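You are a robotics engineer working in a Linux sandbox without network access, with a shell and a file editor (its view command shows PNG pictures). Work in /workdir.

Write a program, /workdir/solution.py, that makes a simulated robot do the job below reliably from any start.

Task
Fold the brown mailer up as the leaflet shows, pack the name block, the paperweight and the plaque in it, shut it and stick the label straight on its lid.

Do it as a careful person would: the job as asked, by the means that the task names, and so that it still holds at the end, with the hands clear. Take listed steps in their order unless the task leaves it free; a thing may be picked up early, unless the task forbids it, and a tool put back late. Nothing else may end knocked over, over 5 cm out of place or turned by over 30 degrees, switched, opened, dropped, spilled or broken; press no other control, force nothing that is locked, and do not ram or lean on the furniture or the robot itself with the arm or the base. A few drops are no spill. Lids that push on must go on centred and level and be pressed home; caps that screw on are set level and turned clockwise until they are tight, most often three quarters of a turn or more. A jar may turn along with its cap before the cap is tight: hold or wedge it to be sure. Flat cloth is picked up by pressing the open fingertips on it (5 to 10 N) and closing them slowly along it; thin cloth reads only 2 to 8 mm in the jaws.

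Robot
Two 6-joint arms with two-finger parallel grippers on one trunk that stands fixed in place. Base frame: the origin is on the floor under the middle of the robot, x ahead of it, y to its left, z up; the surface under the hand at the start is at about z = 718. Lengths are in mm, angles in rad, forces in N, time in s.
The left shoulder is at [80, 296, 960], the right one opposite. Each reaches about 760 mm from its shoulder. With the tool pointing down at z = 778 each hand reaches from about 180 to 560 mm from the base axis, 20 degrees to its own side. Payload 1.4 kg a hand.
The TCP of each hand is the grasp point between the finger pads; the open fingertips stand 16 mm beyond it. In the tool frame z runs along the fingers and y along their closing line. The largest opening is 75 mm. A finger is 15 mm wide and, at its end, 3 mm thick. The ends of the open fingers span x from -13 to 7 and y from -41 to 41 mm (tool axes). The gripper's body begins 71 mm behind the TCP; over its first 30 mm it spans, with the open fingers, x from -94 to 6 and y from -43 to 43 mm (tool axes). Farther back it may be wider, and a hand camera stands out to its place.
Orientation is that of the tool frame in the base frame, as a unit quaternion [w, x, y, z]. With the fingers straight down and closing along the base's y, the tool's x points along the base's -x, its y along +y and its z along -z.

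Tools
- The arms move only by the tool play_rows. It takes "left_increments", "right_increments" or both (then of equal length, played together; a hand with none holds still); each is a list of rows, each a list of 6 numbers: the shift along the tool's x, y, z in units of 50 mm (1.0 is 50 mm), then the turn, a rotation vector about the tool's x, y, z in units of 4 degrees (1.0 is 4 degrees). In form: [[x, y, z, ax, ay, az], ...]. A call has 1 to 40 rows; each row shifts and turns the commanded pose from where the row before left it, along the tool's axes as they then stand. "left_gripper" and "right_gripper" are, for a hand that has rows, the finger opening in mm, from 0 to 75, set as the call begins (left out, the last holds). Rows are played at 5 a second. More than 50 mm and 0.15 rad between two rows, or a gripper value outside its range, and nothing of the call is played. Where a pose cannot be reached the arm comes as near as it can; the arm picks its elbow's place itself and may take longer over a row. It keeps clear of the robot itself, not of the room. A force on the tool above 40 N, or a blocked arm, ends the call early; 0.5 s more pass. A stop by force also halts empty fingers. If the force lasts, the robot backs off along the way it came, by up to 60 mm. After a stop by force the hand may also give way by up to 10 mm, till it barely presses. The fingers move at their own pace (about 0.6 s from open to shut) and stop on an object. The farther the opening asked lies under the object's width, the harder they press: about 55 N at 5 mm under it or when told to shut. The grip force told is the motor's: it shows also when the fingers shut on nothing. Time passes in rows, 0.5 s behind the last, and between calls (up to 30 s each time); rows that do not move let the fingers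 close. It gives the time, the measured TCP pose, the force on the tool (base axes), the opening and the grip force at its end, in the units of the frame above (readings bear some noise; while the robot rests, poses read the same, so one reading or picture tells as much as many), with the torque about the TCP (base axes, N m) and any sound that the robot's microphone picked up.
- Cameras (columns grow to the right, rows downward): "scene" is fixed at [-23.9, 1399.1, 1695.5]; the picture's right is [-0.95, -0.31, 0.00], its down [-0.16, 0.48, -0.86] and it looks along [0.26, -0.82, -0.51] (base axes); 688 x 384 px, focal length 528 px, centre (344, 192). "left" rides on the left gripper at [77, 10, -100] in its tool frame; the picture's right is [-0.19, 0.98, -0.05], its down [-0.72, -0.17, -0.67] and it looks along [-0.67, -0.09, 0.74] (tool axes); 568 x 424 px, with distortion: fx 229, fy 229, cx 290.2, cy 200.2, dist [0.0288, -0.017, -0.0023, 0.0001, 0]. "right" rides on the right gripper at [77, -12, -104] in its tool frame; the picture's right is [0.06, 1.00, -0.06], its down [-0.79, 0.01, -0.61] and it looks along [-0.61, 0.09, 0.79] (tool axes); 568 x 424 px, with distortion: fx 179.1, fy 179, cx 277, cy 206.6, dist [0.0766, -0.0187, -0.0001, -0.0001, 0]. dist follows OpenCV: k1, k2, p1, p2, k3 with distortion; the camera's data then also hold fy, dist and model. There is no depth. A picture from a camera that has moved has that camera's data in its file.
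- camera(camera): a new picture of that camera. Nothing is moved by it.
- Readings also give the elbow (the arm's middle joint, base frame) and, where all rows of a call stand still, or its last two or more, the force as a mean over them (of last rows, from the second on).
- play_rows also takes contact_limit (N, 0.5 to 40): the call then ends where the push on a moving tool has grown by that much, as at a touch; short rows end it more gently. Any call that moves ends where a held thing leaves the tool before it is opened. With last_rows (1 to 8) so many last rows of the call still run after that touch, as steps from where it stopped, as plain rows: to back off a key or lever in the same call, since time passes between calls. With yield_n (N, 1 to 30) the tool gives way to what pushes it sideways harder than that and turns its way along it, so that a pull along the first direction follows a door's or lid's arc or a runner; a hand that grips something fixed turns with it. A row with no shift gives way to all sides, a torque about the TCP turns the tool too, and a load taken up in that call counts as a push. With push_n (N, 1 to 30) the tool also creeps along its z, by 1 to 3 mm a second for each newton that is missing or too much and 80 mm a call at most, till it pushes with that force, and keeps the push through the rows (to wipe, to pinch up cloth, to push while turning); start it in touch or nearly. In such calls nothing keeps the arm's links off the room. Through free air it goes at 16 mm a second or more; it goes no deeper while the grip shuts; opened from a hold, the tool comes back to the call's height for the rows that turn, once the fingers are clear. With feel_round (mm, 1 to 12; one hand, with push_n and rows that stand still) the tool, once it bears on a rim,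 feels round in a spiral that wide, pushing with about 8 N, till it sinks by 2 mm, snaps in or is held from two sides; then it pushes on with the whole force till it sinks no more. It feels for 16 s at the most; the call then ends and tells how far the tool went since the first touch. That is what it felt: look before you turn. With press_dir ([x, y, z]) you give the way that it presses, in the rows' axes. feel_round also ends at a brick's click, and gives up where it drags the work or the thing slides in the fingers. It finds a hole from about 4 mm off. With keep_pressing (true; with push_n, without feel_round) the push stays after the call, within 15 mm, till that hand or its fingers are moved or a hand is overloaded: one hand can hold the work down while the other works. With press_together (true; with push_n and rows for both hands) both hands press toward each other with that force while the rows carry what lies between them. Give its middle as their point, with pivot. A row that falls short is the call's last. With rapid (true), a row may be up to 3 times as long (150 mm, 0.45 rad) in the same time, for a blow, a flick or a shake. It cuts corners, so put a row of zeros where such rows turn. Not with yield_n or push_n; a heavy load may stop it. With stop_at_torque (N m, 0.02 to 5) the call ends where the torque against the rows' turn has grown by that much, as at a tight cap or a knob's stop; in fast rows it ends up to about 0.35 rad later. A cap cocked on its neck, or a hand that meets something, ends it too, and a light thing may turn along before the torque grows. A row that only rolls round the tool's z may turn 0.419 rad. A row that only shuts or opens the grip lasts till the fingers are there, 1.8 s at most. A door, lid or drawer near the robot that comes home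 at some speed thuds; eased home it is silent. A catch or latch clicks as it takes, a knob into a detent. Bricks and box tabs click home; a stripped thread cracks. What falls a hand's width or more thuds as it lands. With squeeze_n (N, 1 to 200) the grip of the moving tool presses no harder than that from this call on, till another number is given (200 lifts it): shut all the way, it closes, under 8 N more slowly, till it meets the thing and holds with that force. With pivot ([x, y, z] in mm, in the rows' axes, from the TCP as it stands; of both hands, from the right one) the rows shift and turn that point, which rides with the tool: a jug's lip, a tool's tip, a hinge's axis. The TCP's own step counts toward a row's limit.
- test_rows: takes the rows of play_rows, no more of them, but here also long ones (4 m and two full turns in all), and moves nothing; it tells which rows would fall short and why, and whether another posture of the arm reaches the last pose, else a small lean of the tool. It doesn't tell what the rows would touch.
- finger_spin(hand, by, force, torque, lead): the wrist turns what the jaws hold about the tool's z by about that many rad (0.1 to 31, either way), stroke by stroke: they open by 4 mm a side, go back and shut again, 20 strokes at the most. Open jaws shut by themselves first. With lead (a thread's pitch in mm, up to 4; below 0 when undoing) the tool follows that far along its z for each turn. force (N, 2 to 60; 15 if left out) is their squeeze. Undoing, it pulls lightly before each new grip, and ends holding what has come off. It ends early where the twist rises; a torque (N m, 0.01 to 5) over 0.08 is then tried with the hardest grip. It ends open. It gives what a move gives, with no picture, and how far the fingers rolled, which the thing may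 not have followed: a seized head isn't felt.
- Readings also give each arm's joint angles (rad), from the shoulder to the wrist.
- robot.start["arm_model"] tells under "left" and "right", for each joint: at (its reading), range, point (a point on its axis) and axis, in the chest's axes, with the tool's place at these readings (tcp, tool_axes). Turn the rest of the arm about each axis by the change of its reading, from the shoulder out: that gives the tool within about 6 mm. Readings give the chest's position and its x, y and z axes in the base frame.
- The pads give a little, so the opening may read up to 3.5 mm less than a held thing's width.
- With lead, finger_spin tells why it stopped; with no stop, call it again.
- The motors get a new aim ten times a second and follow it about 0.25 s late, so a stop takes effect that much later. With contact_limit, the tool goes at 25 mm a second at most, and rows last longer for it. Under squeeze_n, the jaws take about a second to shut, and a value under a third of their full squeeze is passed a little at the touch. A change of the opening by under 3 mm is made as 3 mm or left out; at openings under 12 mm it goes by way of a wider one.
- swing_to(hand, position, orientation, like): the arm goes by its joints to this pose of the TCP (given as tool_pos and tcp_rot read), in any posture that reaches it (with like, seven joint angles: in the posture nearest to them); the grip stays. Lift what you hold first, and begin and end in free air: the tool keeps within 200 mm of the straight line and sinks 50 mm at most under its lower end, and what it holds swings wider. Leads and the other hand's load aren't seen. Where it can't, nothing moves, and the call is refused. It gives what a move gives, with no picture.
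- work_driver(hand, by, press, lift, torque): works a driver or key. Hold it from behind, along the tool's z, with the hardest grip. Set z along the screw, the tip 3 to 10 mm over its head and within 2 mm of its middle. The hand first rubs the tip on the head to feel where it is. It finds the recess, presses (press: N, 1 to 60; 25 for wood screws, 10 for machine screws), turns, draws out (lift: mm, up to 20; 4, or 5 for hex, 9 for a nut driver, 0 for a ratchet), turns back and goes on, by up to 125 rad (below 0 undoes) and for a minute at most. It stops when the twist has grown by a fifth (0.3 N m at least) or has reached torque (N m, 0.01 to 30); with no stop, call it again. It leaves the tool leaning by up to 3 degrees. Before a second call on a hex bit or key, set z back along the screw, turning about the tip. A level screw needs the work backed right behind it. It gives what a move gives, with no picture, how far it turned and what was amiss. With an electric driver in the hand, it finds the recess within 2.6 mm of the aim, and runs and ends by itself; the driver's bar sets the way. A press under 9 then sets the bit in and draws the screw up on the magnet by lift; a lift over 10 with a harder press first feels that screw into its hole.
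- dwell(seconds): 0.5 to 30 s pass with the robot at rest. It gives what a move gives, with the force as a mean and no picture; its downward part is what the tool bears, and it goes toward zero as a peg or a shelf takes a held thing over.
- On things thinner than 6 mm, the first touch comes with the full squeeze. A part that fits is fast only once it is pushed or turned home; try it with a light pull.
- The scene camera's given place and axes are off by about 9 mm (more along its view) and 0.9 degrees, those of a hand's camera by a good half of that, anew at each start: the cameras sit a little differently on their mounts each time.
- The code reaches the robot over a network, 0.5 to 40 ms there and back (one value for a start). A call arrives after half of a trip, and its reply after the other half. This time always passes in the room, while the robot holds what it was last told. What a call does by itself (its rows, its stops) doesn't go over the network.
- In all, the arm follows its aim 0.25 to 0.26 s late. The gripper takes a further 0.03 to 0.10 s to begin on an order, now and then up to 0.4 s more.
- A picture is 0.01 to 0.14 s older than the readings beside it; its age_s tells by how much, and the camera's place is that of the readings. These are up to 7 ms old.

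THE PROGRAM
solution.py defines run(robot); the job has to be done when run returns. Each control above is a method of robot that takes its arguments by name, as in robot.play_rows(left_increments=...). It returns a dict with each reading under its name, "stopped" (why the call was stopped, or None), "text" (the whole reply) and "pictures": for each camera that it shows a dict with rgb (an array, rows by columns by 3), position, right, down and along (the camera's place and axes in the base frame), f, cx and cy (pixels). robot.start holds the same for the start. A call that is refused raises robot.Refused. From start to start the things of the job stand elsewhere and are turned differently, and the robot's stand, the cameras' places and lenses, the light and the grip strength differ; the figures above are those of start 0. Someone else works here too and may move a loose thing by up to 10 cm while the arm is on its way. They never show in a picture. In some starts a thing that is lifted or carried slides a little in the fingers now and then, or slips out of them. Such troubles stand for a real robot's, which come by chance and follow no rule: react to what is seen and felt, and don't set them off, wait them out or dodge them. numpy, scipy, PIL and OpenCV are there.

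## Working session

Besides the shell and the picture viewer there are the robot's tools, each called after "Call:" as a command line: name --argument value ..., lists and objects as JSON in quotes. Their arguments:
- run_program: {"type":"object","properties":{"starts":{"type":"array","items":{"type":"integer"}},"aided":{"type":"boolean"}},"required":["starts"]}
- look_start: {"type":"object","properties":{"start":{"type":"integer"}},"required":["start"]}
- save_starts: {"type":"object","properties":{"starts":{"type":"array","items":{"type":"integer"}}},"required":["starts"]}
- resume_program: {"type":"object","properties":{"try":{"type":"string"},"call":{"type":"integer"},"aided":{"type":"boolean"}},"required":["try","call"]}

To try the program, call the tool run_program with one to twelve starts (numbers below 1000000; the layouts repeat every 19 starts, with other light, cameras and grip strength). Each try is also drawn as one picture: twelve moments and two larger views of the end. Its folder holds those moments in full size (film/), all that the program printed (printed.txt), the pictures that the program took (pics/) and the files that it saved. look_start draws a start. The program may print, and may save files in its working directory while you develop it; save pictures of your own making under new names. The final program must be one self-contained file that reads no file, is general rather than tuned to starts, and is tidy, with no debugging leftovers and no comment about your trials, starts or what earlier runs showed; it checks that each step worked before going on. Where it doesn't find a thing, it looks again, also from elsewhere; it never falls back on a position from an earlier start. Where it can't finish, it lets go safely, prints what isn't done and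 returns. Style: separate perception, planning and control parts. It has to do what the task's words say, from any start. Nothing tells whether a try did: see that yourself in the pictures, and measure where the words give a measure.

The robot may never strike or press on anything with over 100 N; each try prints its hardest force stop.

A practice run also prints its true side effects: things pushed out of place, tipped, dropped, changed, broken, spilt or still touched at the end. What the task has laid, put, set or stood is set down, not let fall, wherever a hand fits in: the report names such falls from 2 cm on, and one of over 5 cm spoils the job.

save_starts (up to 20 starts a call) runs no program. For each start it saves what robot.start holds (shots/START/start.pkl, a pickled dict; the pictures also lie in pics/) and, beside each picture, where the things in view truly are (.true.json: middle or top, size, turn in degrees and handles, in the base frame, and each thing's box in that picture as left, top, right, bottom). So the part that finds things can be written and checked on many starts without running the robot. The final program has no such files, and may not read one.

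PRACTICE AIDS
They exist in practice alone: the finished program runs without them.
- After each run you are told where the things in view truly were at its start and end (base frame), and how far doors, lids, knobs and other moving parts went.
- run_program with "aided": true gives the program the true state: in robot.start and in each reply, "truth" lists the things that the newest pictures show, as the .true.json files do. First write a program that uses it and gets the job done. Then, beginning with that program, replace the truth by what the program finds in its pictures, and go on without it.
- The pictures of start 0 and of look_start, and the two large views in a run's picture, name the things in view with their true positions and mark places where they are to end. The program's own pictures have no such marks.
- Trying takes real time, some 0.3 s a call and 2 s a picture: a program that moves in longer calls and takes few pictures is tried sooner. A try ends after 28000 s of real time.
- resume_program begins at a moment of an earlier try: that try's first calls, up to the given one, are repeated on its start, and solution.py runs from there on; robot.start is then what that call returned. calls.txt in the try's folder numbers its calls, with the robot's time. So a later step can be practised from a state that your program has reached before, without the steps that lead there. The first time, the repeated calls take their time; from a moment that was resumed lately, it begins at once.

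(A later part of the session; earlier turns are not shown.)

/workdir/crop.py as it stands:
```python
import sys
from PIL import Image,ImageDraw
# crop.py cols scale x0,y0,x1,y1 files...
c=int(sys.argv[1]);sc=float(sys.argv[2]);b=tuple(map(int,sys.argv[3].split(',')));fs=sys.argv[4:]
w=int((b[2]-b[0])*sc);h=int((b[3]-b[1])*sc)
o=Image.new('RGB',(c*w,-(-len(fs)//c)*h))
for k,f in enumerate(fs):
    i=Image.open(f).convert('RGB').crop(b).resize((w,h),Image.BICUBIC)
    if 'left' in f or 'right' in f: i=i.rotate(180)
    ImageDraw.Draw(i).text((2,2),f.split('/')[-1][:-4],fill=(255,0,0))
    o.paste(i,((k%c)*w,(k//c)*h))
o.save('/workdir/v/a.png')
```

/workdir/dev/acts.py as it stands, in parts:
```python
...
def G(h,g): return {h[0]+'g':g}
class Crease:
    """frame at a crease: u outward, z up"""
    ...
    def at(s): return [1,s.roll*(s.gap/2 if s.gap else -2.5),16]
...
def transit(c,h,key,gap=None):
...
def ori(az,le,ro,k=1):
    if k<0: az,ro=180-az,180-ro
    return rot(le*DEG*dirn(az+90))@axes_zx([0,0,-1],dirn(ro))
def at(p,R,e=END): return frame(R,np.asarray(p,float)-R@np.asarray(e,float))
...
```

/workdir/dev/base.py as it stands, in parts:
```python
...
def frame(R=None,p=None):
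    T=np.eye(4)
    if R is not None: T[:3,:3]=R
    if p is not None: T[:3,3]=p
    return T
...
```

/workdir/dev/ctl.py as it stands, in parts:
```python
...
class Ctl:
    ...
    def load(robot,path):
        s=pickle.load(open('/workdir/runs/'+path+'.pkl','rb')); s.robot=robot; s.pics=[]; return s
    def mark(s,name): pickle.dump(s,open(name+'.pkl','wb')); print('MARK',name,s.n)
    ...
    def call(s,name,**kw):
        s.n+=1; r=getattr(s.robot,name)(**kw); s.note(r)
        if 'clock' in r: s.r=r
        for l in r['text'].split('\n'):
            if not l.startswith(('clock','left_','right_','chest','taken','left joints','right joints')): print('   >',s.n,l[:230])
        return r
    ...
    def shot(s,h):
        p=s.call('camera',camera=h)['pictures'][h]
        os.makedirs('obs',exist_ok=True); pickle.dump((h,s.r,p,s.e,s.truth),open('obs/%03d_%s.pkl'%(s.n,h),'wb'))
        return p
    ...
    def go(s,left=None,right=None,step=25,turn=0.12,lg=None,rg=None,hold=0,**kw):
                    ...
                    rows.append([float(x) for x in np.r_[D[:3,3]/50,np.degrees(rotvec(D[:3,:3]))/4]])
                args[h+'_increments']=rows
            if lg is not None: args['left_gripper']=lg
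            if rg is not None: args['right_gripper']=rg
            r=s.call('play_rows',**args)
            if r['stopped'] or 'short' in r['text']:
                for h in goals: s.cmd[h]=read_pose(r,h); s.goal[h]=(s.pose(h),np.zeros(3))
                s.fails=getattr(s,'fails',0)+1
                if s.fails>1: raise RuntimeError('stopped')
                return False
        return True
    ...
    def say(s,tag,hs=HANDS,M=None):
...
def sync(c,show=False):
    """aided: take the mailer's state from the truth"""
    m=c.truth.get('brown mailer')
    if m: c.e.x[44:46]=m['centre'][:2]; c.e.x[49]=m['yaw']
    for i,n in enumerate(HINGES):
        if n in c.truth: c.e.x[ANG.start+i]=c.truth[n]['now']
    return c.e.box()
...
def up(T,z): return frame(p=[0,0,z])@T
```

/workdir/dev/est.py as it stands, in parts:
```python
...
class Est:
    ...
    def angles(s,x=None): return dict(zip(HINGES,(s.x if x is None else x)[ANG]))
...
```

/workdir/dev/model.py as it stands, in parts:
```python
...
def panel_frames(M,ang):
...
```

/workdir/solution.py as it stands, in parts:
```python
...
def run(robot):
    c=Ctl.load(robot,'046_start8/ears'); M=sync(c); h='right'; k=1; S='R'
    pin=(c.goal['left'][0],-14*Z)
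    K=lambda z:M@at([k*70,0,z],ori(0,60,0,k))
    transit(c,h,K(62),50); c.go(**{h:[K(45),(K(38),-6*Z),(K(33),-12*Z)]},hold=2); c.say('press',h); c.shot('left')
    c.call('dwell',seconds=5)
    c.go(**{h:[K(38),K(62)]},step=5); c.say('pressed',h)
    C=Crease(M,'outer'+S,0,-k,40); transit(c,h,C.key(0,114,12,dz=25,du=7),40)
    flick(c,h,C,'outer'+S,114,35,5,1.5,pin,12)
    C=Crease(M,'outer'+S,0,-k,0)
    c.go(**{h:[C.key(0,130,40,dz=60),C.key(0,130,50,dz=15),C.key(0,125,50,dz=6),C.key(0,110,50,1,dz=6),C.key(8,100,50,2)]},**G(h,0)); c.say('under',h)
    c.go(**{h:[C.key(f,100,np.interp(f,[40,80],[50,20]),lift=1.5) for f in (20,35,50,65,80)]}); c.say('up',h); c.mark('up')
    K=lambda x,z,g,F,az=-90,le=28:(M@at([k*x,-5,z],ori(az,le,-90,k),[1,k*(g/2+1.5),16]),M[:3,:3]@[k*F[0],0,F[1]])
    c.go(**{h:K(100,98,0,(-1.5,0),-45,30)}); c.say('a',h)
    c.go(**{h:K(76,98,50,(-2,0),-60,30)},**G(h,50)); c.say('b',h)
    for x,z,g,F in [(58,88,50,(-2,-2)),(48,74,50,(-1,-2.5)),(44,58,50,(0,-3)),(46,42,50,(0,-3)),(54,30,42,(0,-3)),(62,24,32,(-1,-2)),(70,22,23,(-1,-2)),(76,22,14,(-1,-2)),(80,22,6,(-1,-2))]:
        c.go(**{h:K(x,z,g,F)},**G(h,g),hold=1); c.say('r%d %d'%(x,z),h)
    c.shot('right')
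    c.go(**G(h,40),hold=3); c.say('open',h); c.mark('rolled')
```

Call:
resume_program --try "046_start8" --call 87 --aided true

```text
start 8: the program ran to its end; ended at 284 s after 24 calls; force stops 0; side effects: prize box is still touched; prize box right inner is still touched; prize box flap is still touched; picture: runs/048_start8/film.png
truly, at the start (base frame, mm): brown mailer middle [458.0, 58.0, 726.0], turned 168.0 degrees; name block middle [267.0, 302.0, 733.0], turned 65.0 degrees; brown mailer inside top [457.0, 54.0, 727.0], turned 168.0 degrees; paperweight middle [361.0, 422.0, 732.0], turned -68.0 degrees; plaque middle [478.0, 274.0, 732.0], turned -171.0 degrees; label middle [549.0, -261.0, 800.0], turned -78.0 degrees; brown mailer right lid wing middle [330.0, -80.0, 726.0], turned to 0.0 degrees (shut 90.0, open 0.0); brown mailer right back ear middle [335.0, 2.0, 726.0], turned to 0.0 degrees (shut 90.0, open 0.0); brown mailer lid middle [425.0, -99.0, 726.0], turned to -0.0 degrees (shut 90.0, open 0.0); brown mailer back wall middle [441.0, -21.0, 726.0], turned to -0.0 degrees (shut 90.0, open 0.0); brown mailer right front ear middle [368.0, 158.0, 726.0], turned to -0.0 degrees (shut 90.0, open 0.0); brown mailer tuck flap middle [410.0, -173.0, 726.0], turned to -0.0 degrees (shut 90.0, open 0.0); brown mailer right outer wall middle [344.0, 82.0, 726.0], turned to -0.0 degrees (shut 90.0, open 0.0); brown mailer right wall top middle [314.0, 88.0, 726.0], turned to 0.0 degrees (shut 90.0, open 0.0); brown mailer right inner wall middle [284.0, 94.0, 726.0], turned to 0.0 degrees (shut 90.0, open 0.0); brown mailer left lid wing middle [520.0, -119.0, 726.0], turned to 0.0 degrees (shut 90.0, open 0.0)
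truly, at the end (base frame, mm): brown mailer middle [373.0, 1.0, 726.0], turned -90.0 degrees; name block middle [267.0, 302.0, 733.0], turned 65.0 degrees; label middle [549.0, -261.0, 800.0], turned -78.0 degrees; brown mailer right inner wall middle [373.0, -68.0, 765.0], turned to 105.8 degrees (shut 90.0, open 0.0); brown mailer right outer wall middle [373.0, -88.0, 754.0], turned to 88.9 degrees (shut 90.0, open 0.0); brown mailer right wall top middle [373.0, -86.0, 784.0], turned to 37.0 degrees (shut 90.0, open 0.0); brown mailer right front ear middle [338.0, -84.0, 756.0], turned to 89.2 degrees (shut 90.0, open 0.0); brown mailer right back ear middle [412.0, -84.0, 758.0], turned to 89.1 degrees (shut 90.0, open 0.0); brown mailer left front ear middle [338.0, 86.0, 756.0], turned to 88.6 degrees (shut 90.0, open 0.0); brown mailer left back ear middle [412.0, 86.0, 758.0], turned to 88.5 degrees (shut 90.0, open 0.0); brown mailer front wall middle [315.0, 1.0, 753.0], turned to 79.7 degrees (shut 90.0, open 0.0); brown mailer back wall middle [435.0, 1.0, 752.0], turned to 72.6 degrees (shut 90.0, open 0.0); brown mailer left outer wall middle [373.0, 117.0, 726.0], turned to 0.1 degrees (shut 90.0, open 0.0); brown mailer right lid wing middle [451.0, -96.0, 830.0], turned to 0.0 degrees (shut 90.0, open 0.0); brown mailer left wall top middle [373.0, 148.0, 726.0], turned to 0.1 degrees (shut 90.0, open 0.0); brown mailer lid middle [451.0, 1.0, 830.0], turned to 8.7 degrees (shut 90.0, open 0.0)
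truly, parts that move: brown mailer right lid wing turns from 90 (shut) to 0 (open) degrees: 0 at the start, 0 to 0 on the way, 0 at the end; brown mailer right back ear turns from 90 (shut) to 0 (open) degrees: 0 at the start, 0 to 111.5 on the way, 89.1 at the end; brown mailer lid turns from 90 (shut) to 0 (open) degrees: -0 at the start, -0 to 9.8 on the way, 8.7 at the end; brown mailer back wall turns from 90 (shut) to 0 (open) degrees: -0 at the start, -0 to 76.8 on the way, 72.6 at the end; brown mailer right front ear turns from 90 (shut) to 0 (open) degrees: -0 at the start, -0 to 106 on the way, 89.2 at the end; brown mailer tuck flap turns from 90 (shut) to 0 (open) degrees: -0 at the start, -0 to -0 on the way, -0 at the end; brown mailer right outer wall turns from 90 (shut) to 0 (open) degrees: -0 at the start, -0 to 92.9 on the way, 88.9 at the end; brown mailer right wall top turns from 90 (shut) to 0 (open) degrees: 0 at the start, -1.5 to 63.7 on the way, 37 at the end
89 press: r[58.2 -5.8 42.9] d[11.8 5.8 -9.9] F[-3 -5 19] g49 box[-0 0 0] -90 t0 front=80 back=77 lid=3 fearR=88 fearL=89 bearR=111 bearL=89
92 pressed: r[69.9 -0.7 60.9] d[0.1 0.7 1.1] F[-0 1 -2] g50 box[-0 0 0] -90 t0 back=73 fearR=86 bearR=89
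outerR f-0 r116.3 z-1.9 [ 7. -2.  8.] | f35 r109.6 z62.3 [ 3.  1. -1.] lift 23.6 rest 4.4
97 under: r[195 0.2 5] d[-6.2 -0.2 5.6] F[11 -1 2] g0 box[-0 0 0] -90 t0 lid=10 outerR=9 topR=-2 innerR=-2
98 up: r[107.8 -0.7 97.5] d[1.4 0.7 -0.1] F[1 1 -1] g0 box[-0 0 0] -90 t0 outerR=74 topR=8 innerR=7
MARK up 98
99 a: r[99.7 -2.2 98.3] d[1.7 -2.7 -0.8] F[0 3 0] g0 box[-0 0 0] -90 t0 outerR=79
100 b: r[97.5 -1.3 93] d[4.1 -2.1 -1.6] F[1 1 1] g50 box[-0 0 0] -90 t0 fearR=95 bearR=93 outerR=91 topR=12 innerR=10
101 r58 88: r[80.3 -3.1 88.4] d[4.2 -1.9 -0.4] F[4 -1 2] g50 box[-0 0 0] -90 t0 fearR=106 bearR=99 outerR=93 topR=32 innerR=14
102 r48 74: r[71.8 -3 73.2] d[2.7 -2 0.8] F[3 -2 3] g50 box[-0 0 0] -90 t0 fearR=103 bearR=103 topR=56
103 r44 58: r[70.1 -3.9 57.2] d[0.4 -1.1 0.8] F[1 -1 4] g50 box[-0 0 0] -90 t0 fearR=101 bearR=105 topR=64 innerR=31
104 r46 42: r[72.5 -3.3 41.3] d[-0 -1.7 0.7] F[0 -2 4] g50 box[-0 0 0] -90 t0 fearR=104 bearR=102 topR=51 innerR=69
105 r54 30: r[70.3 -1.9 30.3] d[6.2 -3.1 -0.3] F[-1 -1 4] g42 box[-0 0 0] -90 t0 fearR=91 bearR=95 outerR=91 topR=47 innerR=85
   > 106 stopped in row 2 (right hand): the held thing left the tool; the commanded pose is now the measured one
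106 r62 24: r[74 -0.9 28.7] d[0 0 0] F[1 -2 4] g33 box[-0 0 0] -90 t0 fearR=90 bearR=91 topR=38 innerR=105
107 r70 22: r[77.7 -1.8 26.7] d[5.3 -3.2 -4.7] F[1 -5 20] g26 box[-0 0 0] -90 t0 bearR=89 innerR=113
108 r76 22: r[80.4 -1.6 26.9] d[4.1 -3.4 -4.9] F[1 -5 16] g19 box[-0 0 0] -90 t0 topR=40 innerR=119
109 r80 22: r[81.2 -1.8 26.8] d[3.3 -3.2 -4.8] F[1 -5 18] g18 box[-0 0 0] -90 t0 topR=43
111 open: r[75.5 -1.1 24.8] d[9 -3.9 -2.8] F[-1 -0 4] g40 box[-0 0 0] -90 t0 outerR=89 topR=37 innerR=106
MARK rolled 111
```

```bash
cd /workdir; python3 - <<'E'
s=open('solution.py').read()
a=s.index("    K=lambda z:M@at([k*70"); b=s.index("    C=Crease(M,'outer'+S,0,-k,40)")
s=s[:a]+'''    for wall,e,s,le in (('front','fear',-1,22),('back','bear',1,42)):
        ang=c.e.angles(); f0=ang[wall]
        F=lambda f:panel_frames(np.eye(4),{wall:f,e+S:90})[e+S]
        T=inv(F(90))@at([k*85,s*22,20],ori(-90,le,-90,k)); A=M@F(f0)@T
        transit(c,h,A@frame(p=[0,0,-40]),20); c.go(**{h:A}); c.go(**G(h,0),hold=3); c.say('grip',h)
        c.go(**{h:[M@F(f)@T for f in np.linspace(f0,93,6)]+[(M@F(93)@T,-5*Z)]},hold=2); c.say('down',h); c.call('dwell',seconds=10)
        c.go(**{h:M@F(93)@T}); c.go(**G(h,20),hold=3); c.go(**{h:M@F(93)@T@frame(p=[0,0,-50])}); c.say('off',h)
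    c.mark('righted')
'''+s[b:]
s=s.replace("114,35,5,1.5","114,45,5,1.5")
open('solution.py','w').write(s)
E
sed -i "s/if s.fails>1:/if s.fails>3:/" dev/ctl.py
```

```text
(no output)
```

Call:
resume_program --try "046_start8" --call 87 --aided true

```text
start 8: the program ran to its end; ended at 317 s after 35 calls; force stops 0; side effects: prize box is still touched; prize box right inner is still touched; prize box flap is still touched; picture: runs/049_start8/film.png
truly, at the start (base frame, mm): brown mailer middle [458.0, 58.0, 726.0], turned 168.0 degrees; name block middle [267.0, 302.0, 733.0], turned 65.0 degrees; brown mailer inside top [457.0, 54.0, 727.0], turned 168.0 degrees; paperweight middle [361.0, 422.0, 732.0], turned -68.0 degrees; plaque middle [478.0, 274.0, 732.0], turned -171.0 degrees; label middle [549.0, -261.0, 800.0], turned -78.0 degrees; brown mailer right lid wing middle [330.0, -80.0, 726.0], turned to 0.0 degrees (shut 90.0, open 0.0); brown mailer right back ear middle [335.0, 2.0, 726.0], turned to 0.0 degrees (shut 90.0, open 0.0); brown mailer lid middle [425.0, -99.0, 726.0], turned to -0.0 degrees (shut 90.0, open 0.0); brown mailer back wall middle [441.0, -21.0, 726.0], turned to -0.0 degrees (shut 90.0, open 0.0); brown mailer right front ear middle [368.0, 158.0, 726.0], turned to -0.0 degrees (shut 90.0, open 0.0); brown mailer tuck flap middle [410.0, -173.0, 726.0], turned to -0.0 degrees (shut 90.0, open 0.0); brown mailer right outer wall middle [344.0, 82.0, 726.0], turned to -0.0 degrees (shut 90.0, open 0.0); brown mailer right wall top middle [314.0, 88.0, 726.0], turned to 0.0 degrees (shut 90.0, open 0.0); brown mailer right inner wall middle [284.0, 94.0, 726.0], turned to 0.0 degrees (shut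 90.0, open 0.0); brown mailer left lid wing middle [520.0, -119.0, 726.0], turned to 0.0 degrees (shut 90.0, open 0.0)
truly, at the end (base frame, mm): brown mailer middle [373.0, 1.0, 726.0], turned -90.0 degrees; name block middle [267.0, 302.0, 733.0], turned 65.0 degrees; brown mailer inside top [377.0, 1.0, 727.0], turned -90.0 degrees; label middle [549.0, -261.0, 800.0], turned -78.0 degrees; brown mailer right inner wall middle [373.0, -71.0, 761.0], turned to 92.3 degrees (shut 90.0, open 0.0); brown mailer right outer wall middle [373.0, -89.0, 753.0], turned to 87.9 degrees (shut 90.0, open 0.0); brown mailer right wall top middle [373.0, -87.0, 783.0], turned to 60.2 degrees (shut 90.0, open 0.0); brown mailer right front ear middle [339.0, -85.0, 755.0], turned to 89.1 degrees (shut 90.0, open 0.0); brown mailer left back ear middle [407.0, 86.0, 755.0], turned to 88.6 degrees (shut 90.0, open 0.0); brown mailer left front ear middle [340.0, 86.0, 755.0], turned to 88.6 degrees (shut 90.0, open 0.0); brown mailer back wall middle [430.0, 1.0, 753.0], turned to 81.9 degrees (shut 90.0, open 0.0); brown mailer front wall middle [316.0, 1.0, 753.0], turned to 83.1 degrees (shut 90.0, open 0.0); brown mailer left outer wall middle [373.0, 117.0, 726.0], turned to 0.1 degrees (shut 90.0, open 0.0); brown mailer right lid wing middle [445.0, -96.0, 832.0], turned to -0.2 degrees (shut 90.0, open 0.0); brown mailer left wall top middle [373.0, 148.0, 726.0], turned to 0.1 degrees (shut 90.0, open 0.0); brown mailer lid middle [445.0, 0.0, 831.0], turned to -3.6 degrees (shut 90.0, open 0.0)
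truly, parts that move: brown mailer right lid wing turns from 90 (shut) to 0 (open) degrees: 0 at the start, -0.2 to 0 on the way, -0.2 at the end; brown mailer right back ear turns from 90 (shut) to 0 (open) degrees: 0 at the start, 0 to 90.5 on the way, 89.7 at the end; brown mailer lid turns from 90 (shut) to 0 (open) degrees: -0 at the start, -3.8 to 12.5 on the way, -3.6 at the end; brown mailer back wall turns from 90 (shut) to 0 (open) degrees: -0 at the start, -0 to 87.9 on the way, 81.9 at the end; brown mailer right front ear turns from 90 (shut) to 0 (open) degrees: -0 at the start, -0 to 91.1 on the way, 89.1 at the end; brown mailer tuck flap turns from 90 (shut) to 0 (open) degrees: -0 at the start, -0 to -0 on the way, -0 at the end; brown mailer right outer wall turns from 90 (shut) to 0 (open) degrees: -0 at the start, -0 to 90.5 on the way, 87.9 at the end; brown mailer right wall top turns from 90 (shut) to 0 (open) degrees: 0 at the start, -0.7 to 71.3 on the way, 60.2 at the end
90 grip: r[83.5 -25 25.8] d[1.5 -1.5 -0.1] F[3 -2 3] g2 box[-0 0 0] -90 t0 front=80 back=68 lid=12 fearR=91 fearL=89 bearR=89 bearL=89
91 down: r[85.4 -19.9 17.1] d[-0.4 -1.1 1.3] F[-0 -4 7] g2 box[-0 0 0] -90 t0 front=93
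95 off: r[83.9 -41.6 65.4] d[1.1 4.3 0.2] F[1 0 -2] g20 box[-0 0 0] -90 t0 front=84 fearR=87
98 grip: r[85.2 31.9 30.7] d[-0.2 -0.3 -0.6] F[3 -4 5] g2 box[-0 0 0] -90 t0 back=63
99 down: r[87.2 19.4 19.7] d[-2.2 1.6 -1.4] F[0 -3 13] g2 box[-0 0 0] -90 t0 back=88
103 off: r[86.1 -15.1 53.5] d[-1.1 0.8 0.1] F[-1 1 -1] g20 box[-0 0 0] -90 t0 back=81
MARK righted 103
outerR f0 r111.8 z-1.4 [ 6. -0.  3.] | f46 r109.8 z78.2 [ 1.  0. -0.] lift 34.3 rest 10.0
108 under: r[193.3 -0.7 9.1] d[-4.4 0.7 1.4] F[11 2 -1] g0 box[-0 0 0] -90 t0 lid=-3 outerR=12
109 up: r[108.1 -2.3 98.9] d[1 2.3 -1.5] F[1 -2 -0] g0 box[-0 0 0] -90 t0 outerR=74 topR=7 innerR=6
MARK up 109
110 a: r[99 -3 99.1] d[2.4 -1.9 -1.6] F[-0 3 -1] g0 box[-0 0 0] -90 t0 outerR=80
111 b: r[96.1 -1.9 94.8] d[5.5 -1.6 -3.4] F[0 3 1] g50 box[-0 0 0] -90 t0 fearR=90 bearR=90 outerR=90 topR=13 innerR=11
112 r58 88: r[81 -4.2 89.2] d[3.5 -0.8 -1.2] F[2 -2 2] g50 box[-0 0 0] -90 t0 topR=36 innerR=14
113 r48 74: r[71.3 -4.1 74.3] d[3.2 -0.9 -0.3] F[3 -2 2] g50 box[-0 0 0] -90 t0 topR=58
114 r44 58: r[69.8 -4.5 57.4] d[0.7 -0.5 0.6] F[1 1 3] g50 box[-0 0 0] -90 t0 topR=66 innerR=29
115 r46 42: r[72.7 -3.9 42.3] d[-0.2 -1.1 -0.3] F[-1 0 4] g50 box[-0 0 0] -90 t0 topR=68 innerR=50
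116 r54 30: r[73.9 -4.6 29.2] d[2.6 -0.4 0.8] F[-2 1 2] g42 box[-0 0 0] -90 t0 topR=71 innerR=66
117 r62 24: r[76.1 -4.9 24.7] d[3.4 -0.1 -0.7] F[1 -1 3] g30 box[-0 0 0] -90 t0 innerR=79
118 r70 22: r[79.5 -4.8 22.4] d[3.5 -0.2 -0.4] F[-2 1 1] g23 box[-0 0 0] -90 t0 innerR=90
119 r76 22: r[83.1 -5 21.9] d[1.4 0 0.1] F[0 1 0] g13 box[-0 0 0] -90 t0 innerR=104
120 r80 22: r[84.5 -5.5 21.7] d[0 0.5 0.3] F[1 -0 3] g9 box[-0 0 0] -90 t0 topR=68 innerR=112
122 open: r[80.4 -5.1 22.1] d[4.1 0.1 -0.1] F[-1 2 0] g40 box[-0 0 0] -90 t0 outerR=88 topR=60 innerR=92
MARK rolled 122
```

```bash
cd /workdir; cat > solution.py <<'E'
import sys,time; sys.path.insert(0,'/workdir/dev')
from acts import *
def run(robot):
    c=Ctl.load(robot,'049_start8/up'); M=sync(c); h='right'; k=1; S='R'
    K=lambda x,z,g,F,az=-90,le=28:(M@at([k*x,-5,z],ori(az,le,-90,k),[1,k*(g/2+1.5),16]),M[:3,:3]@[k*F[0],0,F[1]])
    c.go(**{h:K(100,98,0,(-1.5,0),-45,30)})
    c.go(**{h:[K(76,98,36,(-2,0),-60,30),K(60,86,36,(-2,-2)),K(55,72,36,(-2,-3)),K(57,59,36,(0,-5))]},**G(h,36)); c.say('b',h)
    for x,z,g,F in [(55,47,36,(0,-5)),(55.5,35.5,36,(0,-4)),(59.3,26.3,31,(0,-4)),(66.2,19,24,(0,-3)),(72.2,14,17,(0,-3)),(77,10,12,(0,-3)),(80,10,6,(0,-3))]:
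        c.go(**{h:K(x,z,g,F)},**G(h,g),hold=1); c.say('r%d %d'%(x,z),h)
    c.shot('right')
    c.go(**G(h,40),hold=3); c.say('open',h); c.mark('rolled')
E
```

```text
(no output)
```

Call:
resume_program --try "049_start8" --call 109 --aided true

```text
start 8: the program crashed; ended at 312 s after 7 calls; force stops 4, the hardest at 64 N; side effects: prize box right roll is still touched; prize box right inner is still touched; picture: runs/050_start8/film.png
truly, at the start (base frame, mm): brown mailer middle [458.0, 58.0, 726.0], turned 168.0 degrees; name block middle [267.0, 302.0, 733.0], turned 65.0 degrees; brown mailer inside top [457.0, 54.0, 727.0], turned 168.0 degrees; paperweight middle [361.0, 422.0, 732.0], turned -68.0 degrees; plaque middle [478.0, 274.0, 732.0], turned -171.0 degrees; label middle [549.0, -261.0, 800.0], turned -78.0 degrees; brown mailer right lid wing middle [330.0, -80.0, 726.0], turned to 0.0 degrees (shut 90.0, open 0.0); brown mailer right back ear middle [335.0, 2.0, 726.0], turned to 0.0 degrees (shut 90.0, open 0.0); brown mailer lid middle [425.0, -99.0, 726.0], turned to -0.0 degrees (shut 90.0, open 0.0); brown mailer back wall middle [441.0, -21.0, 726.0], turned to -0.0 degrees (shut 90.0, open 0.0); brown mailer right front ear middle [368.0, 158.0, 726.0], turned to -0.0 degrees (shut 90.0, open 0.0); brown mailer tuck flap middle [410.0, -173.0, 726.0], turned to -0.0 degrees (shut 90.0, open 0.0); brown mailer right outer wall middle [344.0, 82.0, 726.0], turned to -0.0 degrees (shut 90.0, open 0.0); brown mailer right wall top middle [314.0, 88.0, 726.0], turned to 0.0 degrees (shut 90.0, open 0.0); brown mailer right inner wall middle [284.0, 94.0, 726.0], turned to 0.0 degrees (shut 90.0, open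 0.0); brown mailer left lid wing middle [520.0, -119.0, 726.0], turned to 0.0 degrees (shut 90.0, open 0.0)
truly, at the end (base frame, mm): brown mailer middle [391.0, 8.0, 726.0], turned -86.0 degrees; name block middle [267.0, 302.0, 733.0], turned 65.0 degrees; label middle [549.0, -261.0, 800.0], turned -78.0 degrees; brown mailer right wall top middle [397.0, -77.0, 782.0], turned to 71.1 degrees (shut 90.0, open 0.0); brown mailer right inner wall middle [395.0, -48.0, 777.0], turned to 32.3 degrees (shut 90.0, open 0.0); brown mailer right outer wall middle [397.0, -80.0, 754.0], turned to 89.0 degrees (shut 90.0, open 0.0); brown mailer front wall middle [334.0, 5.0, 753.0], turned to 81.7 degrees (shut 90.0, open 0.0); brown mailer right front ear middle [363.0, -79.0, 755.0], turned to 89.3 degrees (shut 90.0, open 0.0); brown mailer left front ear middle [351.0, 91.0, 755.0], turned to 88.5 degrees (shut 90.0, open 0.0); brown mailer back wall middle [449.0, 12.0, 753.0], turned to 81.4 degrees (shut 90.0, open 0.0); brown mailer left back ear middle [420.0, 96.0, 755.0], turned to 88.5 degrees (shut 90.0, open 0.0); brown mailer right lid wing middle [470.0, -83.0, 832.0], turned to -0.2 degrees (shut 90.0, open 0.0); brown mailer left outer wall middle [383.0, 124.0, 726.0], turned to 0.0 degrees (shut 90.0, open 0.0); brown mailer lid middle [463.0, 13.0, 831.0], turned to -2.6 degrees (shut 90.0, open 0.0); brown mailer left lid wing middle [456.0, 110.0, 832.0], turned to -0.0 degrees (shut 90.0, open 0.0); brown mailer left inner wall middle [379.0, 185.0, 726.0], turned to 0.1 degrees (shut 90.0, open 0.0)
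truly, parts that move: brown mailer right lid wing turns from 90 (shut) to 0 (open) degrees: 0 at the start, -0.2 to 0 on the way, -0.2 at the end; brown mailer right back ear turns from 90 (shut) to 0 (open) degrees: 0 at the start, 0 to 91 on the way, 89.3 at the end; brown mailer lid turns from 90 (shut) to 0 (open) degrees: -0 at the start, -2.9 to 12.5 on the way, -2.6 at the end; brown mailer back wall turns from 90 (shut) to 0 (open) degrees: -0 at the start, -0 to 87.9 on the way, 81.4 at the end; brown mailer right front ear turns from 90 (shut) to 0 (open) degrees: -0 at the start, -0 to 91.1 on the way, 89.3 at the end; brown mailer tuck flap turns from 90 (shut) to 0 (open) degrees: -0 at the start, -0 to -0 on the way, -0 at the end; brown mailer right outer wall turns from 90 (shut) to 0 (open) degrees: -0 at the start, -0 to 90.5 on the way, 89 at the end; brown mailer right wall top turns from 90 (shut) to 0 (open) degrees: 0 at the start, -0.7 to 71.1 on the way, 71.1 at the end
111 b: r[72.4 -3 59.5] d[4.1 -2 -0.5] F[-1 -0 4] g36 box[-0 0 0] -90 t0 fearR=90 outerR=90 topR=64 innerR=29
112 r55 47: r[73.1 0.7 53.8] d[1.4 -5.7 -6.8] F[0 -7 26] g36 box[-0 0 0] -90 t0 innerR=34
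   > 113 stops so far: 1, the hardest at 55 N
   > 113 stopped in row 2 (right hand): the force on the tool passed its limit at 55 N (the readings are from after the stop); the commanded pose is now the measured one
113 r55 35: r[72.7 3.4 56] d[0 0 0] F[-0 -4 15] g36 box[-0 0 0] -90 t0
   > 114 stops so far: 2, the hardest at 58 N
   > 114 stopped in row 2 (right hand): the force on the tool passed its limit at 58 N (the readings are from after the stop); the commanded pose is now the measured one
114 r59 26: r[74.2 4.2 56.6] d[0 0 0] F[0 -3 11] g31 box[1 1 0] -90 t0 bearR=91 topR=66
   > 115 stops so far: 3, the hardest at 58 N
   > 115 stopped in row 3 (right hand): the force on the tool passed its limit at 48 N (the readings are from after the stop); the commanded pose is now the measured one
115 r66 19: r[76.7 5 56.4] d[0 0 0] F[2 -5 11] g25 box[-0 1 0] -90 t0 innerR=38
   > 116 stops so far: 4, the hardest at 64 N
   > 116 stopped in row 3 (right hand): the force on the tool passed its limit at 64 N (the readings are from after the stop); the commanded pose is now the measured one
Traceback (most recent call last):
  File "solution.py", line 9, in run
    c.go(**{h:K(x,z,g,F)},**G(h,g),hold=1); c.say('r%d %d'%(x,z),h)
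    ~~~~^^^^^^^^^^^^^^^^^^^^^^^^^^^^^^^^^^
  File "/workdir/dev/ctl.py", line 82, in go
    if s.fails>3: raise RuntimeError('stopped')
                  ^^^^^^^^^^^^^^^^^^^^^^^^^^^^^
RuntimeError: stopped
```

```bash
cd /workdir; sed -i 's/,36,/,48,/g; s/G(h,36)/G(h,48)/; s/(55.5,35.5,48,/(55.5,35.5,38,/' solution.py; cat solution.py
```

```text
import sys,time; sys.path.insert(0,'/workdir/dev')
from acts import *
def run(robot):
    c=Ctl.load(robot,'049_start8/up'); M=sync(c); h='right'; k=1; S='R'
    K=lambda x,z,g,F,az=-90,le=28:(M@at([k*x,-5,z],ori(az,le,-90,k),[1,k*(g/2+1.5),16]),M[:3,:3]@[k*F[0],0,F[1]])
    c.go(**{h:K(100,98,0,(-1.5,0),-45,30)})
    c.go(**{h:[K(76,98,48,(-2,0),-60,30),K(60,86,48,(-2,-2)),K(55,72,48,(-2,-3)),K(57,59,48,(0,-5))]},**G(h,48)); c.say('b',h)
    for x,z,g,F in [(55,47,48,(0,-5)),(55.5,35.5,38,(0,-4)),(59.3,26.3,31,(0,-4)),(66.2,19,24,(0,-3)),(72.2,14,17,(0,-3)),(77,10,12,(0,-3)),(80,10,6,(0,-3))]:
        c.go(**{h:K(x,z,g,F)},**G(h,g),hold=1); c.say('r%d %d'%(x,z),h)
    c.shot('right')
    c.go(**G(h,40),hold=3); c.say('open',h); c.mark('rolled')
```

Call:
resume_program --try "049_start8" --call 109 --aided true

```text
start 8: the program ran to its end; ended at 317 s after 11 calls; force stops 0; side effects: prize box is still touched; prize box right inner is still touched; prize box flap is still touched; picture: runs/051_start8/film.png
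truly, at the start (base frame, mm): brown mailer middle [458.0, 58.0, 726.0], turned 168.0 degrees; name block middle [267.0, 302.0, 733.0], turned 65.0 degrees; brown mailer inside top [457.0, 54.0, 727.0], turned 168.0 degrees; paperweight middle [361.0, 422.0, 732.0], turned -68.0 degrees; plaque middle [478.0, 274.0, 732.0], turned -171.0 degrees; label middle [549.0, -261.0, 800.0], turned -78.0 degrees; brown mailer right lid wing middle [330.0, -80.0, 726.0], turned to 0.0 degrees (shut 90.0, open 0.0); brown mailer right back ear middle [335.0, 2.0, 726.0], turned to 0.0 degrees (shut 90.0, open 0.0); brown mailer lid middle [425.0, -99.0, 726.0], turned to -0.0 degrees (shut 90.0, open 0.0); brown mailer back wall middle [441.0, -21.0, 726.0], turned to -0.0 degrees (shut 90.0, open 0.0); brown mailer right front ear middle [368.0, 158.0, 726.0], turned to -0.0 degrees (shut 90.0, open 0.0); brown mailer tuck flap middle [410.0, -173.0, 726.0], turned to -0.0 degrees (shut 90.0, open 0.0); brown mailer right outer wall middle [344.0, 82.0, 726.0], turned to -0.0 degrees (shut 90.0, open 0.0); brown mailer right wall top middle [314.0, 88.0, 726.0], turned to 0.0 degrees (shut 90.0, open 0.0); brown mailer right inner wall middle [284.0, 94.0, 726.0], turned to 0.0 degrees (shut 90.0, open 0.0); brown mailer left lid wing middle [520.0, -119.0, 726.0], turned to 0.0 degrees (shut 90.0, open 0.0)
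truly, at the end (base frame, mm): brown mailer middle [373.0, 1.0, 726.0], turned -90.0 degrees; name block middle [267.0, 302.0, 733.0], turned 65.0 degrees; label middle [549.0, -261.0, 800.0], turned -78.0 degrees; brown mailer right outer wall middle [373.0, -88.0, 754.0], turned to 88.8 degrees (shut 90.0, open 0.0); brown mailer right inner wall middle [373.0, -74.0, 759.0], turned to 101.9 degrees (shut 90.0, open 0.0); brown mailer right front ear middle [339.0, -85.0, 755.0], turned to 89.3 degrees (shut 90.0, open 0.0); brown mailer right wall top middle [373.0, -86.0, 783.0], turned to 60.4 degrees (shut 90.0, open 0.0); brown mailer right back ear middle [407.0, -85.0, 755.0], turned to 89.2 degrees (shut 90.0, open 0.0); brown mailer left back ear middle [407.0, 86.0, 755.0], turned to 88.6 degrees (shut 90.0, open 0.0); brown mailer left front ear middle [340.0, 86.0, 755.0], turned to 88.6 degrees (shut 90.0, open 0.0); brown mailer back wall middle [431.0, 0.0, 753.0], turned to 81.7 degrees (shut 90.0, open 0.0); brown mailer front wall middle [316.0, 1.0, 753.0], turned to 83.2 degrees (shut 90.0, open 0.0); brown mailer left outer wall middle [373.0, 117.0, 726.0], turned to 0.1 degrees (shut 90.0, open 0.0); brown mailer lid middle [445.0, 0.0, 831.0], turned to -3.4 degrees (shut 90.0, open 0.0); brown mailer right lid wing middle [445.0, -97.0, 832.0], turned to -0.2 degrees (shut 90.0, open 0.0); brown mailer left lid wing middle [445.0, 97.0, 832.0], turned to -0.0 degrees (shut 90.0, open 0.0)
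truly, parts that move: brown mailer right lid wing turns from 90 (shut) to 0 (open) degrees: 0 at the start, -0.2 to 0 on the way, -0.2 at the end; brown mailer right back ear turns from 90 (shut) to 0 (open) degrees: 0 at the start, 0 to 89.6 on the way, 89.2 at the end; brown mailer lid turns from 90 (shut) to 0 (open) degrees: -0 at the start, -3.7 to -0 on the way, -3.4 at the end; brown mailer back wall turns from 90 (shut) to 0 (open) degrees: -0 at the start, -0 to 81.9 on the way, 81.7 at the end; brown mailer right front ear turns from 90 (shut) to 0 (open) degrees: -0 at the start, -0 to 89.6 on the way, 89.3 at the end; brown mailer tuck flap turns from 90 (shut) to 0 (open) degrees: -0 at the start, -0 to -0 on the way, -0 at the end; brown mailer right outer wall turns from 90 (shut) to 0 (open) degrees: -0 at the start, -0 to 90.1 on the way, 88.8 at the end; brown mailer right wall top turns from 90 (shut) to 0 (open) degrees: 0 at the start, 0 to 69.6 on the way, 60.4 at the end
111 b: r[78.6 -3 58.9] d[3.9 -2 0.1] F[-3 1 3] g48 box[-0 0 0] -90 t0 fearR=90 outerR=90 topR=65 innerR=29
112 r55 47: r[79.7 -4.5 45.9] d[0.8 -0.5 1.1] F[-1 1 4] g48 box[-0 0 0] -90 t0 topR=67 innerR=52
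113 r55 35: r[72 -5.1 34.8] d[4 0.1 0.7] F[0 -1 3] g38 box[-0 0 0] -90 t0 topR=69 innerR=63
114 r59 26: r[76.3 -5.5 24.3] d[0 0.5 2] F[-0 -0 3] g30 box[-0 0 0] -90 t0 innerR=81
115 r66 19: r[79.8 -4.9 18.6] d[-0.1 -0.1 0.4] F[-1 -0 3] g24 box[-0 0 0] -90 t0 innerR=92
116 r72 14: r[83.2 -5.9 12.7] d[-1 0.9 1.3] F[-0 -2 3] g17 box[-0 0 0] -90 t0 innerR=103
117 r77 10: r[85.9 -6.5 8.5] d[-1.4 1.5 1.5] F[-0 -0 3] g9 box[-0 0 0] -90 t0 topR=67 innerR=113
118 r80 10: r[85.6 -6.7 8.4] d[-1.1 1.7 1.6] F[-1 1 5] g9 box[-0 0 0] -90 t0
120 open: r[85.4 -5.9 8.8] d[-0.9 0.9 1.2] F[1 -1 0] g40 box[-0 0 0] -90 t0 topR=60 innerR=102
MARK rolled 120
```

```bash
cd /workdir; python3 - <<'E'
import sys; sys.path.insert(0,'dev')
from acts import *
c=pickle.load(open('runs/051_start8/rolled.pkl','rb'))
for k,t in c.truth.items(): print(k,{a:b for a,b in t.items() if a not in('name','box')})
E
python3 crop.py 1 3 150,50,400,300 runs/051_start8/pics/*right.png
```

```text
brown mailer {'centre': [373.0, 1.0, 726.0], 'size': [176.0, 107.0, 3.0], 'yaw': -90.0, 'tilt': 0, 'foot_top_z': [724.0, 727.0]}
name block {'centre': [267.0, 302.0, 733.0], 'size': [86.0, 34.0, 18.0], 'yaw': 65.0, 'tilt': 0, 'foot_top_z': [724.0, 742.0]}
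label {'centre': [549.0, -261.0, 800.0], 'size': [60.0, 80.0, 0.0], 'yaw': -78.0, 'tilt': 0, 'foot_top_z': [799.0, 800.0]}
outerR {'centre': [373.0, -88.0, 754.0], 'moves': 'turns', 'axis': [-1.0, 0.0, 0.0], 'pivot': [373.0, -88.0, 726.0], 'now': 88.8, 'shut_open': [90.0, 0.0]}
innerR {'centre': [373.0, -74.0, 759.0], 'handles': [[373.0, -68.0, 740.0]], 'moves': 'turns', 'axis': [-1.0, 0.0, 0.0], 'pivot': [373.0, -83.0, 784.0], 'now': 101.9, 'shut_open': [90.0, 0.0]}
fearR {'centre': [339.0, -85.0, 755.0], 'handles': [[358.0, -85.0, 753.0]], 'moves': 'turns', 'axis': [-0.12, 0.0, 0.99], 'pivot': [316.0, -84.0, 754.0], 'now': 89.3, 'shut_open': [90.0, 0.0]}
topR {'centre': [373.0, -86.0, 783.0], 'moves': 'turns', 'axis': [-1.0, 0.0, 0.0], 'pivot': [373.0, -89.0, 781.0], 'now': 60.4, 'shut_open': [90.0, 0.0]}
bearR {'centre': [407.0, -85.0, 755.0], 'handles': [[389.0, -85.0, 754.0]], 'moves': 'turns', 'axis': [-0.14, 0.0, -0.99], 'pivot': [430.0, -84.0, 754.0], 'now': 89.2, 'shut_open': [90.0, 0.0]}
bearL {'centre': [407.0, 86.0, 755.0], 'handles': [[389.0, 87.0, 754.0]], 'moves': 'turns', 'axis': [0.14, 0.0, 0.99], 'pivot': [431.0, 85.0, 754.0], 'now': 88.6, 'shut_open': [90.0, 0.0]}
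fearL {'centre': [340.0, 86.0, 755.0], 'handles': [[358.0, 87.0, 753.0]], 'moves': 'turns', 'axis': [0.12, 0.0, -0.99], 'pivot': [316.0, 86.0, 754.0], 'now': 88.6, 'shut_open': [90.0, 0.0]}
back {'centre': [431.0, 0.0, 753.0], 'moves': 'turns', 'axis': [0.0, -1.0, 0.0], 'pivot': [427.0, 0.0, 726.0], 'now': 81.7, 'shut_open': [90.0, 0.0]}
front {'centre': [316.0, 1.0, 753.0], 'moves': 'turns', 'axis': [0.0, 1.0, 0.0], 'pivot': [320.0, 1.0, 726.0], 'now': 83.2, 'shut_open': [90.0, 0.0]}
outerL {'centre': [373.0, 117.0, 726.0], 'moves': 'turns', 'axis': [1.0, 0.0, 0.0], 'pivot': [373.0, 89.0, 726.0], 'now': 0.1, 'shut_open': [90.0, 0.0]}
lid {'centre': [445.0, 0.0, 831.0], 'moves': 'turns', 'axis': [0.0, -1.0, 0.0], 'pivot': [435.0, 0.0, 780.0], 'now': -3.4, 'shut_open': [90.0, 0.0]}
wingR {'centre': [445.0, -97.0, 832.0], 'handles': [[447.0, -115.0, 843.0]], 'moves': 'turns', 'axis': [-0.2, 0.0, -0.98], 'pivot': [445.0, -77.0, 829.0], 'now': -0.2, 'shut_open': [90.0, 0.0]}
wingL {'centre': [445.0, 97.0, 832.0], 'handles': [[448.0, 115.0, 843.0]], 'moves': 'turns', 'axis': [0.2, 0.0, 0.98], 'pivot': [445.0, 77.0, 829.0], 'now': -0.0, 'shut_open': [90.0, 0.0]}
```

View /workdir/v/a.png

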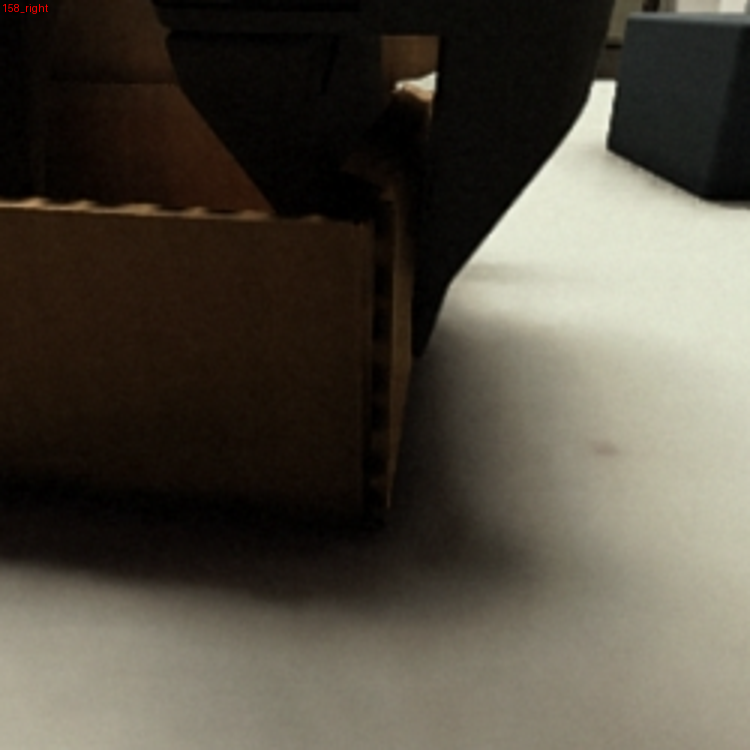

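```bash
cd /workdir; cat > solution.py <<'E'
import sys,time; sys.path.insert(0,'/workdir/dev')
from acts import *
def run(robot):
    c=Ctl.load(robot,'049_start8/up'); M=sync(c); h='right'; k=1; S='R'
    K=lambda x,z,g,F,az=-90,le=28:(M@at([k*x,-5,z],ori(az,le,-90,k),[1,k*(g/2+1.5),16]),M[:3,:3]@[k*F[0],0,F[1]])
    c.go(**{h:K(100,98,0,(-1.5,0),-45,30)})
    c.go(**{h:[K(76,98,50,(-2,0),-60,30),K(58,88,50,(-2,-2)),K(50,72,50,(-2,-3)),K(48,59,50,(0,-4)),K(50,42,50,(0,-4))]},**G(h,50))
    for x,z,g,F in [(55.5,35.5,38,(0,-4)),(64,28,27,(0,-4)),(74,25,16,(0,-3)),(80,25,6,(0,-3))]:
        c.go(**{h:K(x,z,g,F)},**G(h,g),hold=1)
    c.say('pinch',h); c.mark('pinch')
    for z,f in ((23,10),(21,16),(19,22)):
        c.go(**{h:K(80,z,6,(0,-f))},hold=2); c.say('drag',h)
    c.go(**{h:K(80,22,6,(0,0))},**G(h,22),hold=2); c.say('loose',h)
    L=lambda z:M@at([-85,0,z],ori(-90,24,-90))
    c.go(left=[c.goal['left'][0],up(c.goal['left'][0],30)]); transit(c,'left',L(60),20); c.go(left=L(14)); c.go(lg=0,hold=4,squeeze_n=20); c.say('both','left'); c.shot('left')
    for z,f in ((10,4),(7,8),(5,12)):
        c.go(left=(L(z),-f*Z),hold=1); c.say('down','left')
    for x,z,g,F in [(60,30,30,(0,-4)),(74,22,16,(0,-3)),(80,18,6,(0,-3)),(80,15,6,(0,-15))]:
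        c.go(**{h:K(x,z,g,F)},**G(h,g),hold=1); c.say('again',h)
    c.go(**{h:K(80,20,6,(0,0))},**G(h,40),hold=3); c.say('open',h); c.mark('rolled')
E
```

```text
(no output)
```

Call:
resume_program --try "049_start8" --call 109 --aided true

```text
start 8: the program ran to its end; ended at 335 s after 23 calls; force stops 0; side effects: prize box is still touched; prize box left back ear is still touched; prize box right inner is still touched; prize box left side is still touched; prize box lid is still touched; prize box left dust is still touched; picture: runs/052_start8/film.png
truly, at the start (base frame, mm): brown mailer middle [458.0, 58.0, 726.0], turned 168.0 degrees; name block middle [267.0, 302.0, 733.0], turned 65.0 degrees; brown mailer inside top [457.0, 54.0, 727.0], turned 168.0 degrees; paperweight middle [361.0, 422.0, 732.0], turned -68.0 degrees; plaque middle [478.0, 274.0, 732.0], turned -171.0 degrees; label middle [549.0, -261.0, 800.0], turned -78.0 degrees; brown mailer right lid wing middle [330.0, -80.0, 726.0], turned to 0.0 degrees (shut 90.0, open 0.0); brown mailer right back ear middle [335.0, 2.0, 726.0], turned to 0.0 degrees (shut 90.0, open 0.0); brown mailer lid middle [425.0, -99.0, 726.0], turned to -0.0 degrees (shut 90.0, open 0.0); brown mailer back wall middle [441.0, -21.0, 726.0], turned to -0.0 degrees (shut 90.0, open 0.0); brown mailer right front ear middle [368.0, 158.0, 726.0], turned to -0.0 degrees (shut 90.0, open 0.0); brown mailer tuck flap middle [410.0, -173.0, 726.0], turned to -0.0 degrees (shut 90.0, open 0.0); brown mailer right outer wall middle [344.0, 82.0, 726.0], turned to -0.0 degrees (shut 90.0, open 0.0); brown mailer right wall top middle [314.0, 88.0, 726.0], turned to 0.0 degrees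 (shut 90.0, open 0.0); brown mailer right inner wall middle [284.0, 94.0, 726.0], turned to 0.0 degrees (shut 90.0, open 0.0); brown mailer left lid wing middle [520.0, -119.0, 726.0], turned to 0.0 degrees (shut 90.0, open 0.0)
truly, at the end (base frame, mm): brown mailer middle [366.0, -3.0, 726.0], turned -86.0 degrees; name block middle [267.0, 302.0, 733.0], turned 65.0 degrees; paperweight middle [361.0, 422.0, 732.0], turned -68.0 degrees; plaque middle [478.0, 274.0, 732.0], turned -171.0 degrees; label middle [549.0, -261.0, 800.0], turned -78.0 degrees; brown mailer right inner wall middle [371.0, -75.0, 761.0], turned to 101.7 degrees (shut 90.0, open 0.0); brown mailer right outer wall middle [372.0, -92.0, 754.0], turned to 88.4 degrees (shut 90.0, open 0.0); brown mailer right front ear middle [337.0, -90.0, 755.0], turned to 89.1 degrees (shut 90.0, open 0.0); brown mailer left back ear middle [390.0, 85.0, 752.0], turned to 86.4 degrees (shut 90.0, open 0.0); brown mailer right wall top middle [372.0, -90.0, 783.0], turned to 53.2 degrees (shut 90.0, open 0.0); brown mailer left outer wall middle [357.0, 113.0, 726.0], turned to 0.0 degrees (shut 90.0, open 0.0); brown mailer right back ear middle [402.0, -86.0, 752.0], turned to 89.3 degrees (shut 90.0, open 0.0); brown mailer left front ear middle [323.0, 87.0, 755.0], turned to 71.5 degrees (shut 90.0, open 0.0); brown mailer left wall top middle [355.0, 144.0, 726.0], turned to 0.1 degrees (shut 90.0, open 0.0); brown mailer left inner wall middle [353.0, 174.0, 726.0], turned to 0.1 degrees (shut 90.0, open 0.0); brown mailer front wall middle [308.0, -7.0, 753.0], turned to 80.9 degrees (shut 90.0, open 0.0)
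truly, parts that move: brown mailer right lid wing turns from 90 (shut) to 0 (open) degrees: 0 at the start, -0.2 to 0 on the way, -0.2 at the end; brown mailer right back ear turns from 90 (shut) to 0 (open) degrees: 0 at the start, 0 to 89.9 on the way, 89.3 at the end; brown mailer lid turns from 90 (shut) to 0 (open) degrees: -0 at the start, -3.2 to -0 on the way, -2.3 at the end; brown mailer back wall turns from 90 (shut) to 0 (open) degrees: -0 at the start, -0 to 88.8 on the way, 88.8 at the end; brown mailer right front ear turns from 90 (shut) to 0 (open) degrees: -0 at the start, -0 to 90 on the way, 89.1 at the end; brown mailer tuck flap turns from 90 (shut) to 0 (open) degrees: -0 at the start, -0 to -0 on the way, -0 at the end; brown mailer right outer wall turns from 90 (shut) to 0 (open) degrees: -0 at the start, -0 to 90.4 on the way, 88.4 at the end; brown mailer right wall top turns from 90 (shut) to 0 (open) degrees: 0 at the start, 0 to 66.2 on the way, 53.2 at the end
115 pinch: r[85.7 -6.4 23.3] d[-1.2 1.4 1.7] F[2 -2 -2] g8 box[-0 0 0] -90 t0 fearR=90 outerR=90 topR=66 innerR=114
MARK pinch 115
116 drag: r[85.9 -8.1 21.6] d[-1.4 3.1 1.4] F[1 -3 17] g8 box[-0 0 0] -90 t0
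117 drag: r[88 -9.6 19.5] d[-3.5 4.6 1.5] F[2 -4 26] g8 box[-0 0 0] -90 t0
118 drag: r[91.3 -13.6 15] d[-6.8 8.6 4] F[1 -1 30] g8 box[-0 0 0] -90 t0
119 loose: r[82.3 -8 21.4] d[2.2 3 0.6] F[-2 1 -1] g22 box[-0 0 0] -90 t0 topR=58 innerR=107
123 both: l[-84.8 1.5 13.1] d[-0.2 -1.5 0.9] F[-4 -2 1] g2 box[4 -7 0] -86 t0 front=80 fearL=72 bearL=87 wingL=-2
125 down: l[-86.1 0.4 10.4] d[1.1 -0.4 -0.4] F[-1 -3 12] g2 box[4 -7 0] -86 t0 back=82
126 down: l[-87.1 -1 6.5] d[2.1 1 0.5] F[-1 -5 14] g2 box[4 -7 0] -86 t0 back=87
127 down: l[-87.6 -2.4 4.1] d[2.6 2.4 0.9] F[0 -3 23] g2 box[4 -7 0] -86 t0 back=89
128 again: r[80 -10.1 26.4] d[-3.5 5.1 3.6] F[0 1 -2] g30 box[4 -7 0] -86 t0 outerR=88 topR=53 innerR=99
129 again: r[86.2 -8.6 19.8] d[-2.7 3.6 2.2] F[-0 -1 0] g17 box[4 -7 0] -86 t0 topR=58 innerR=113
130 again: r[89.7 -8.6 18.3] d[-5.2 3.6 -0.3] F[5 -6 15] g9 box[4 -7 0] -86 t0 outerR=90 topR=60 innerR=119
131 again: r[91 -12.1 13.3] d[-6.5 7.1 1.7] F[4 -3 28] g9 box[4 -7 0] -86 t0
132 open: r[85.5 -7.6 19.6] d[-1 2.6 0.4] F[-0 0 -1] g40 box[4 -7 0] -86 t0 outerR=88 topR=53 innerR=102
MARK rolled 132
```

```bash
cd /workdir; python3 - <<'E'
s=open('solution.py').read()
a=s.index("    for z,f in ((23,10)"); b=s.index("    for z,f in ((10,4)")
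s=s[:a]+'''    T=c.goal['left'][0]; c.go(left=[T,up(T,5),up(T,70)]); c.go(left=M@at([-85,0,70],ori(-90,30,-90)),lg=30); M=sync(c)
    L=lambda z:M@at([-85,0,z],ori(-90,30,-90))
    c.go(left=[L(60),L(14)]); c.say('at','left'); c.go(lg=0,hold=4,squeeze_n=20); c.say('both','left'); c.shot('left')
    c.go(**{h:K(70,22,22,(0,0))},**G(h,22),hold=2); c.say('loose',h)
'''+s[b:]
open('solution.py','w').write(s)
E
```

```text
(no output)
```

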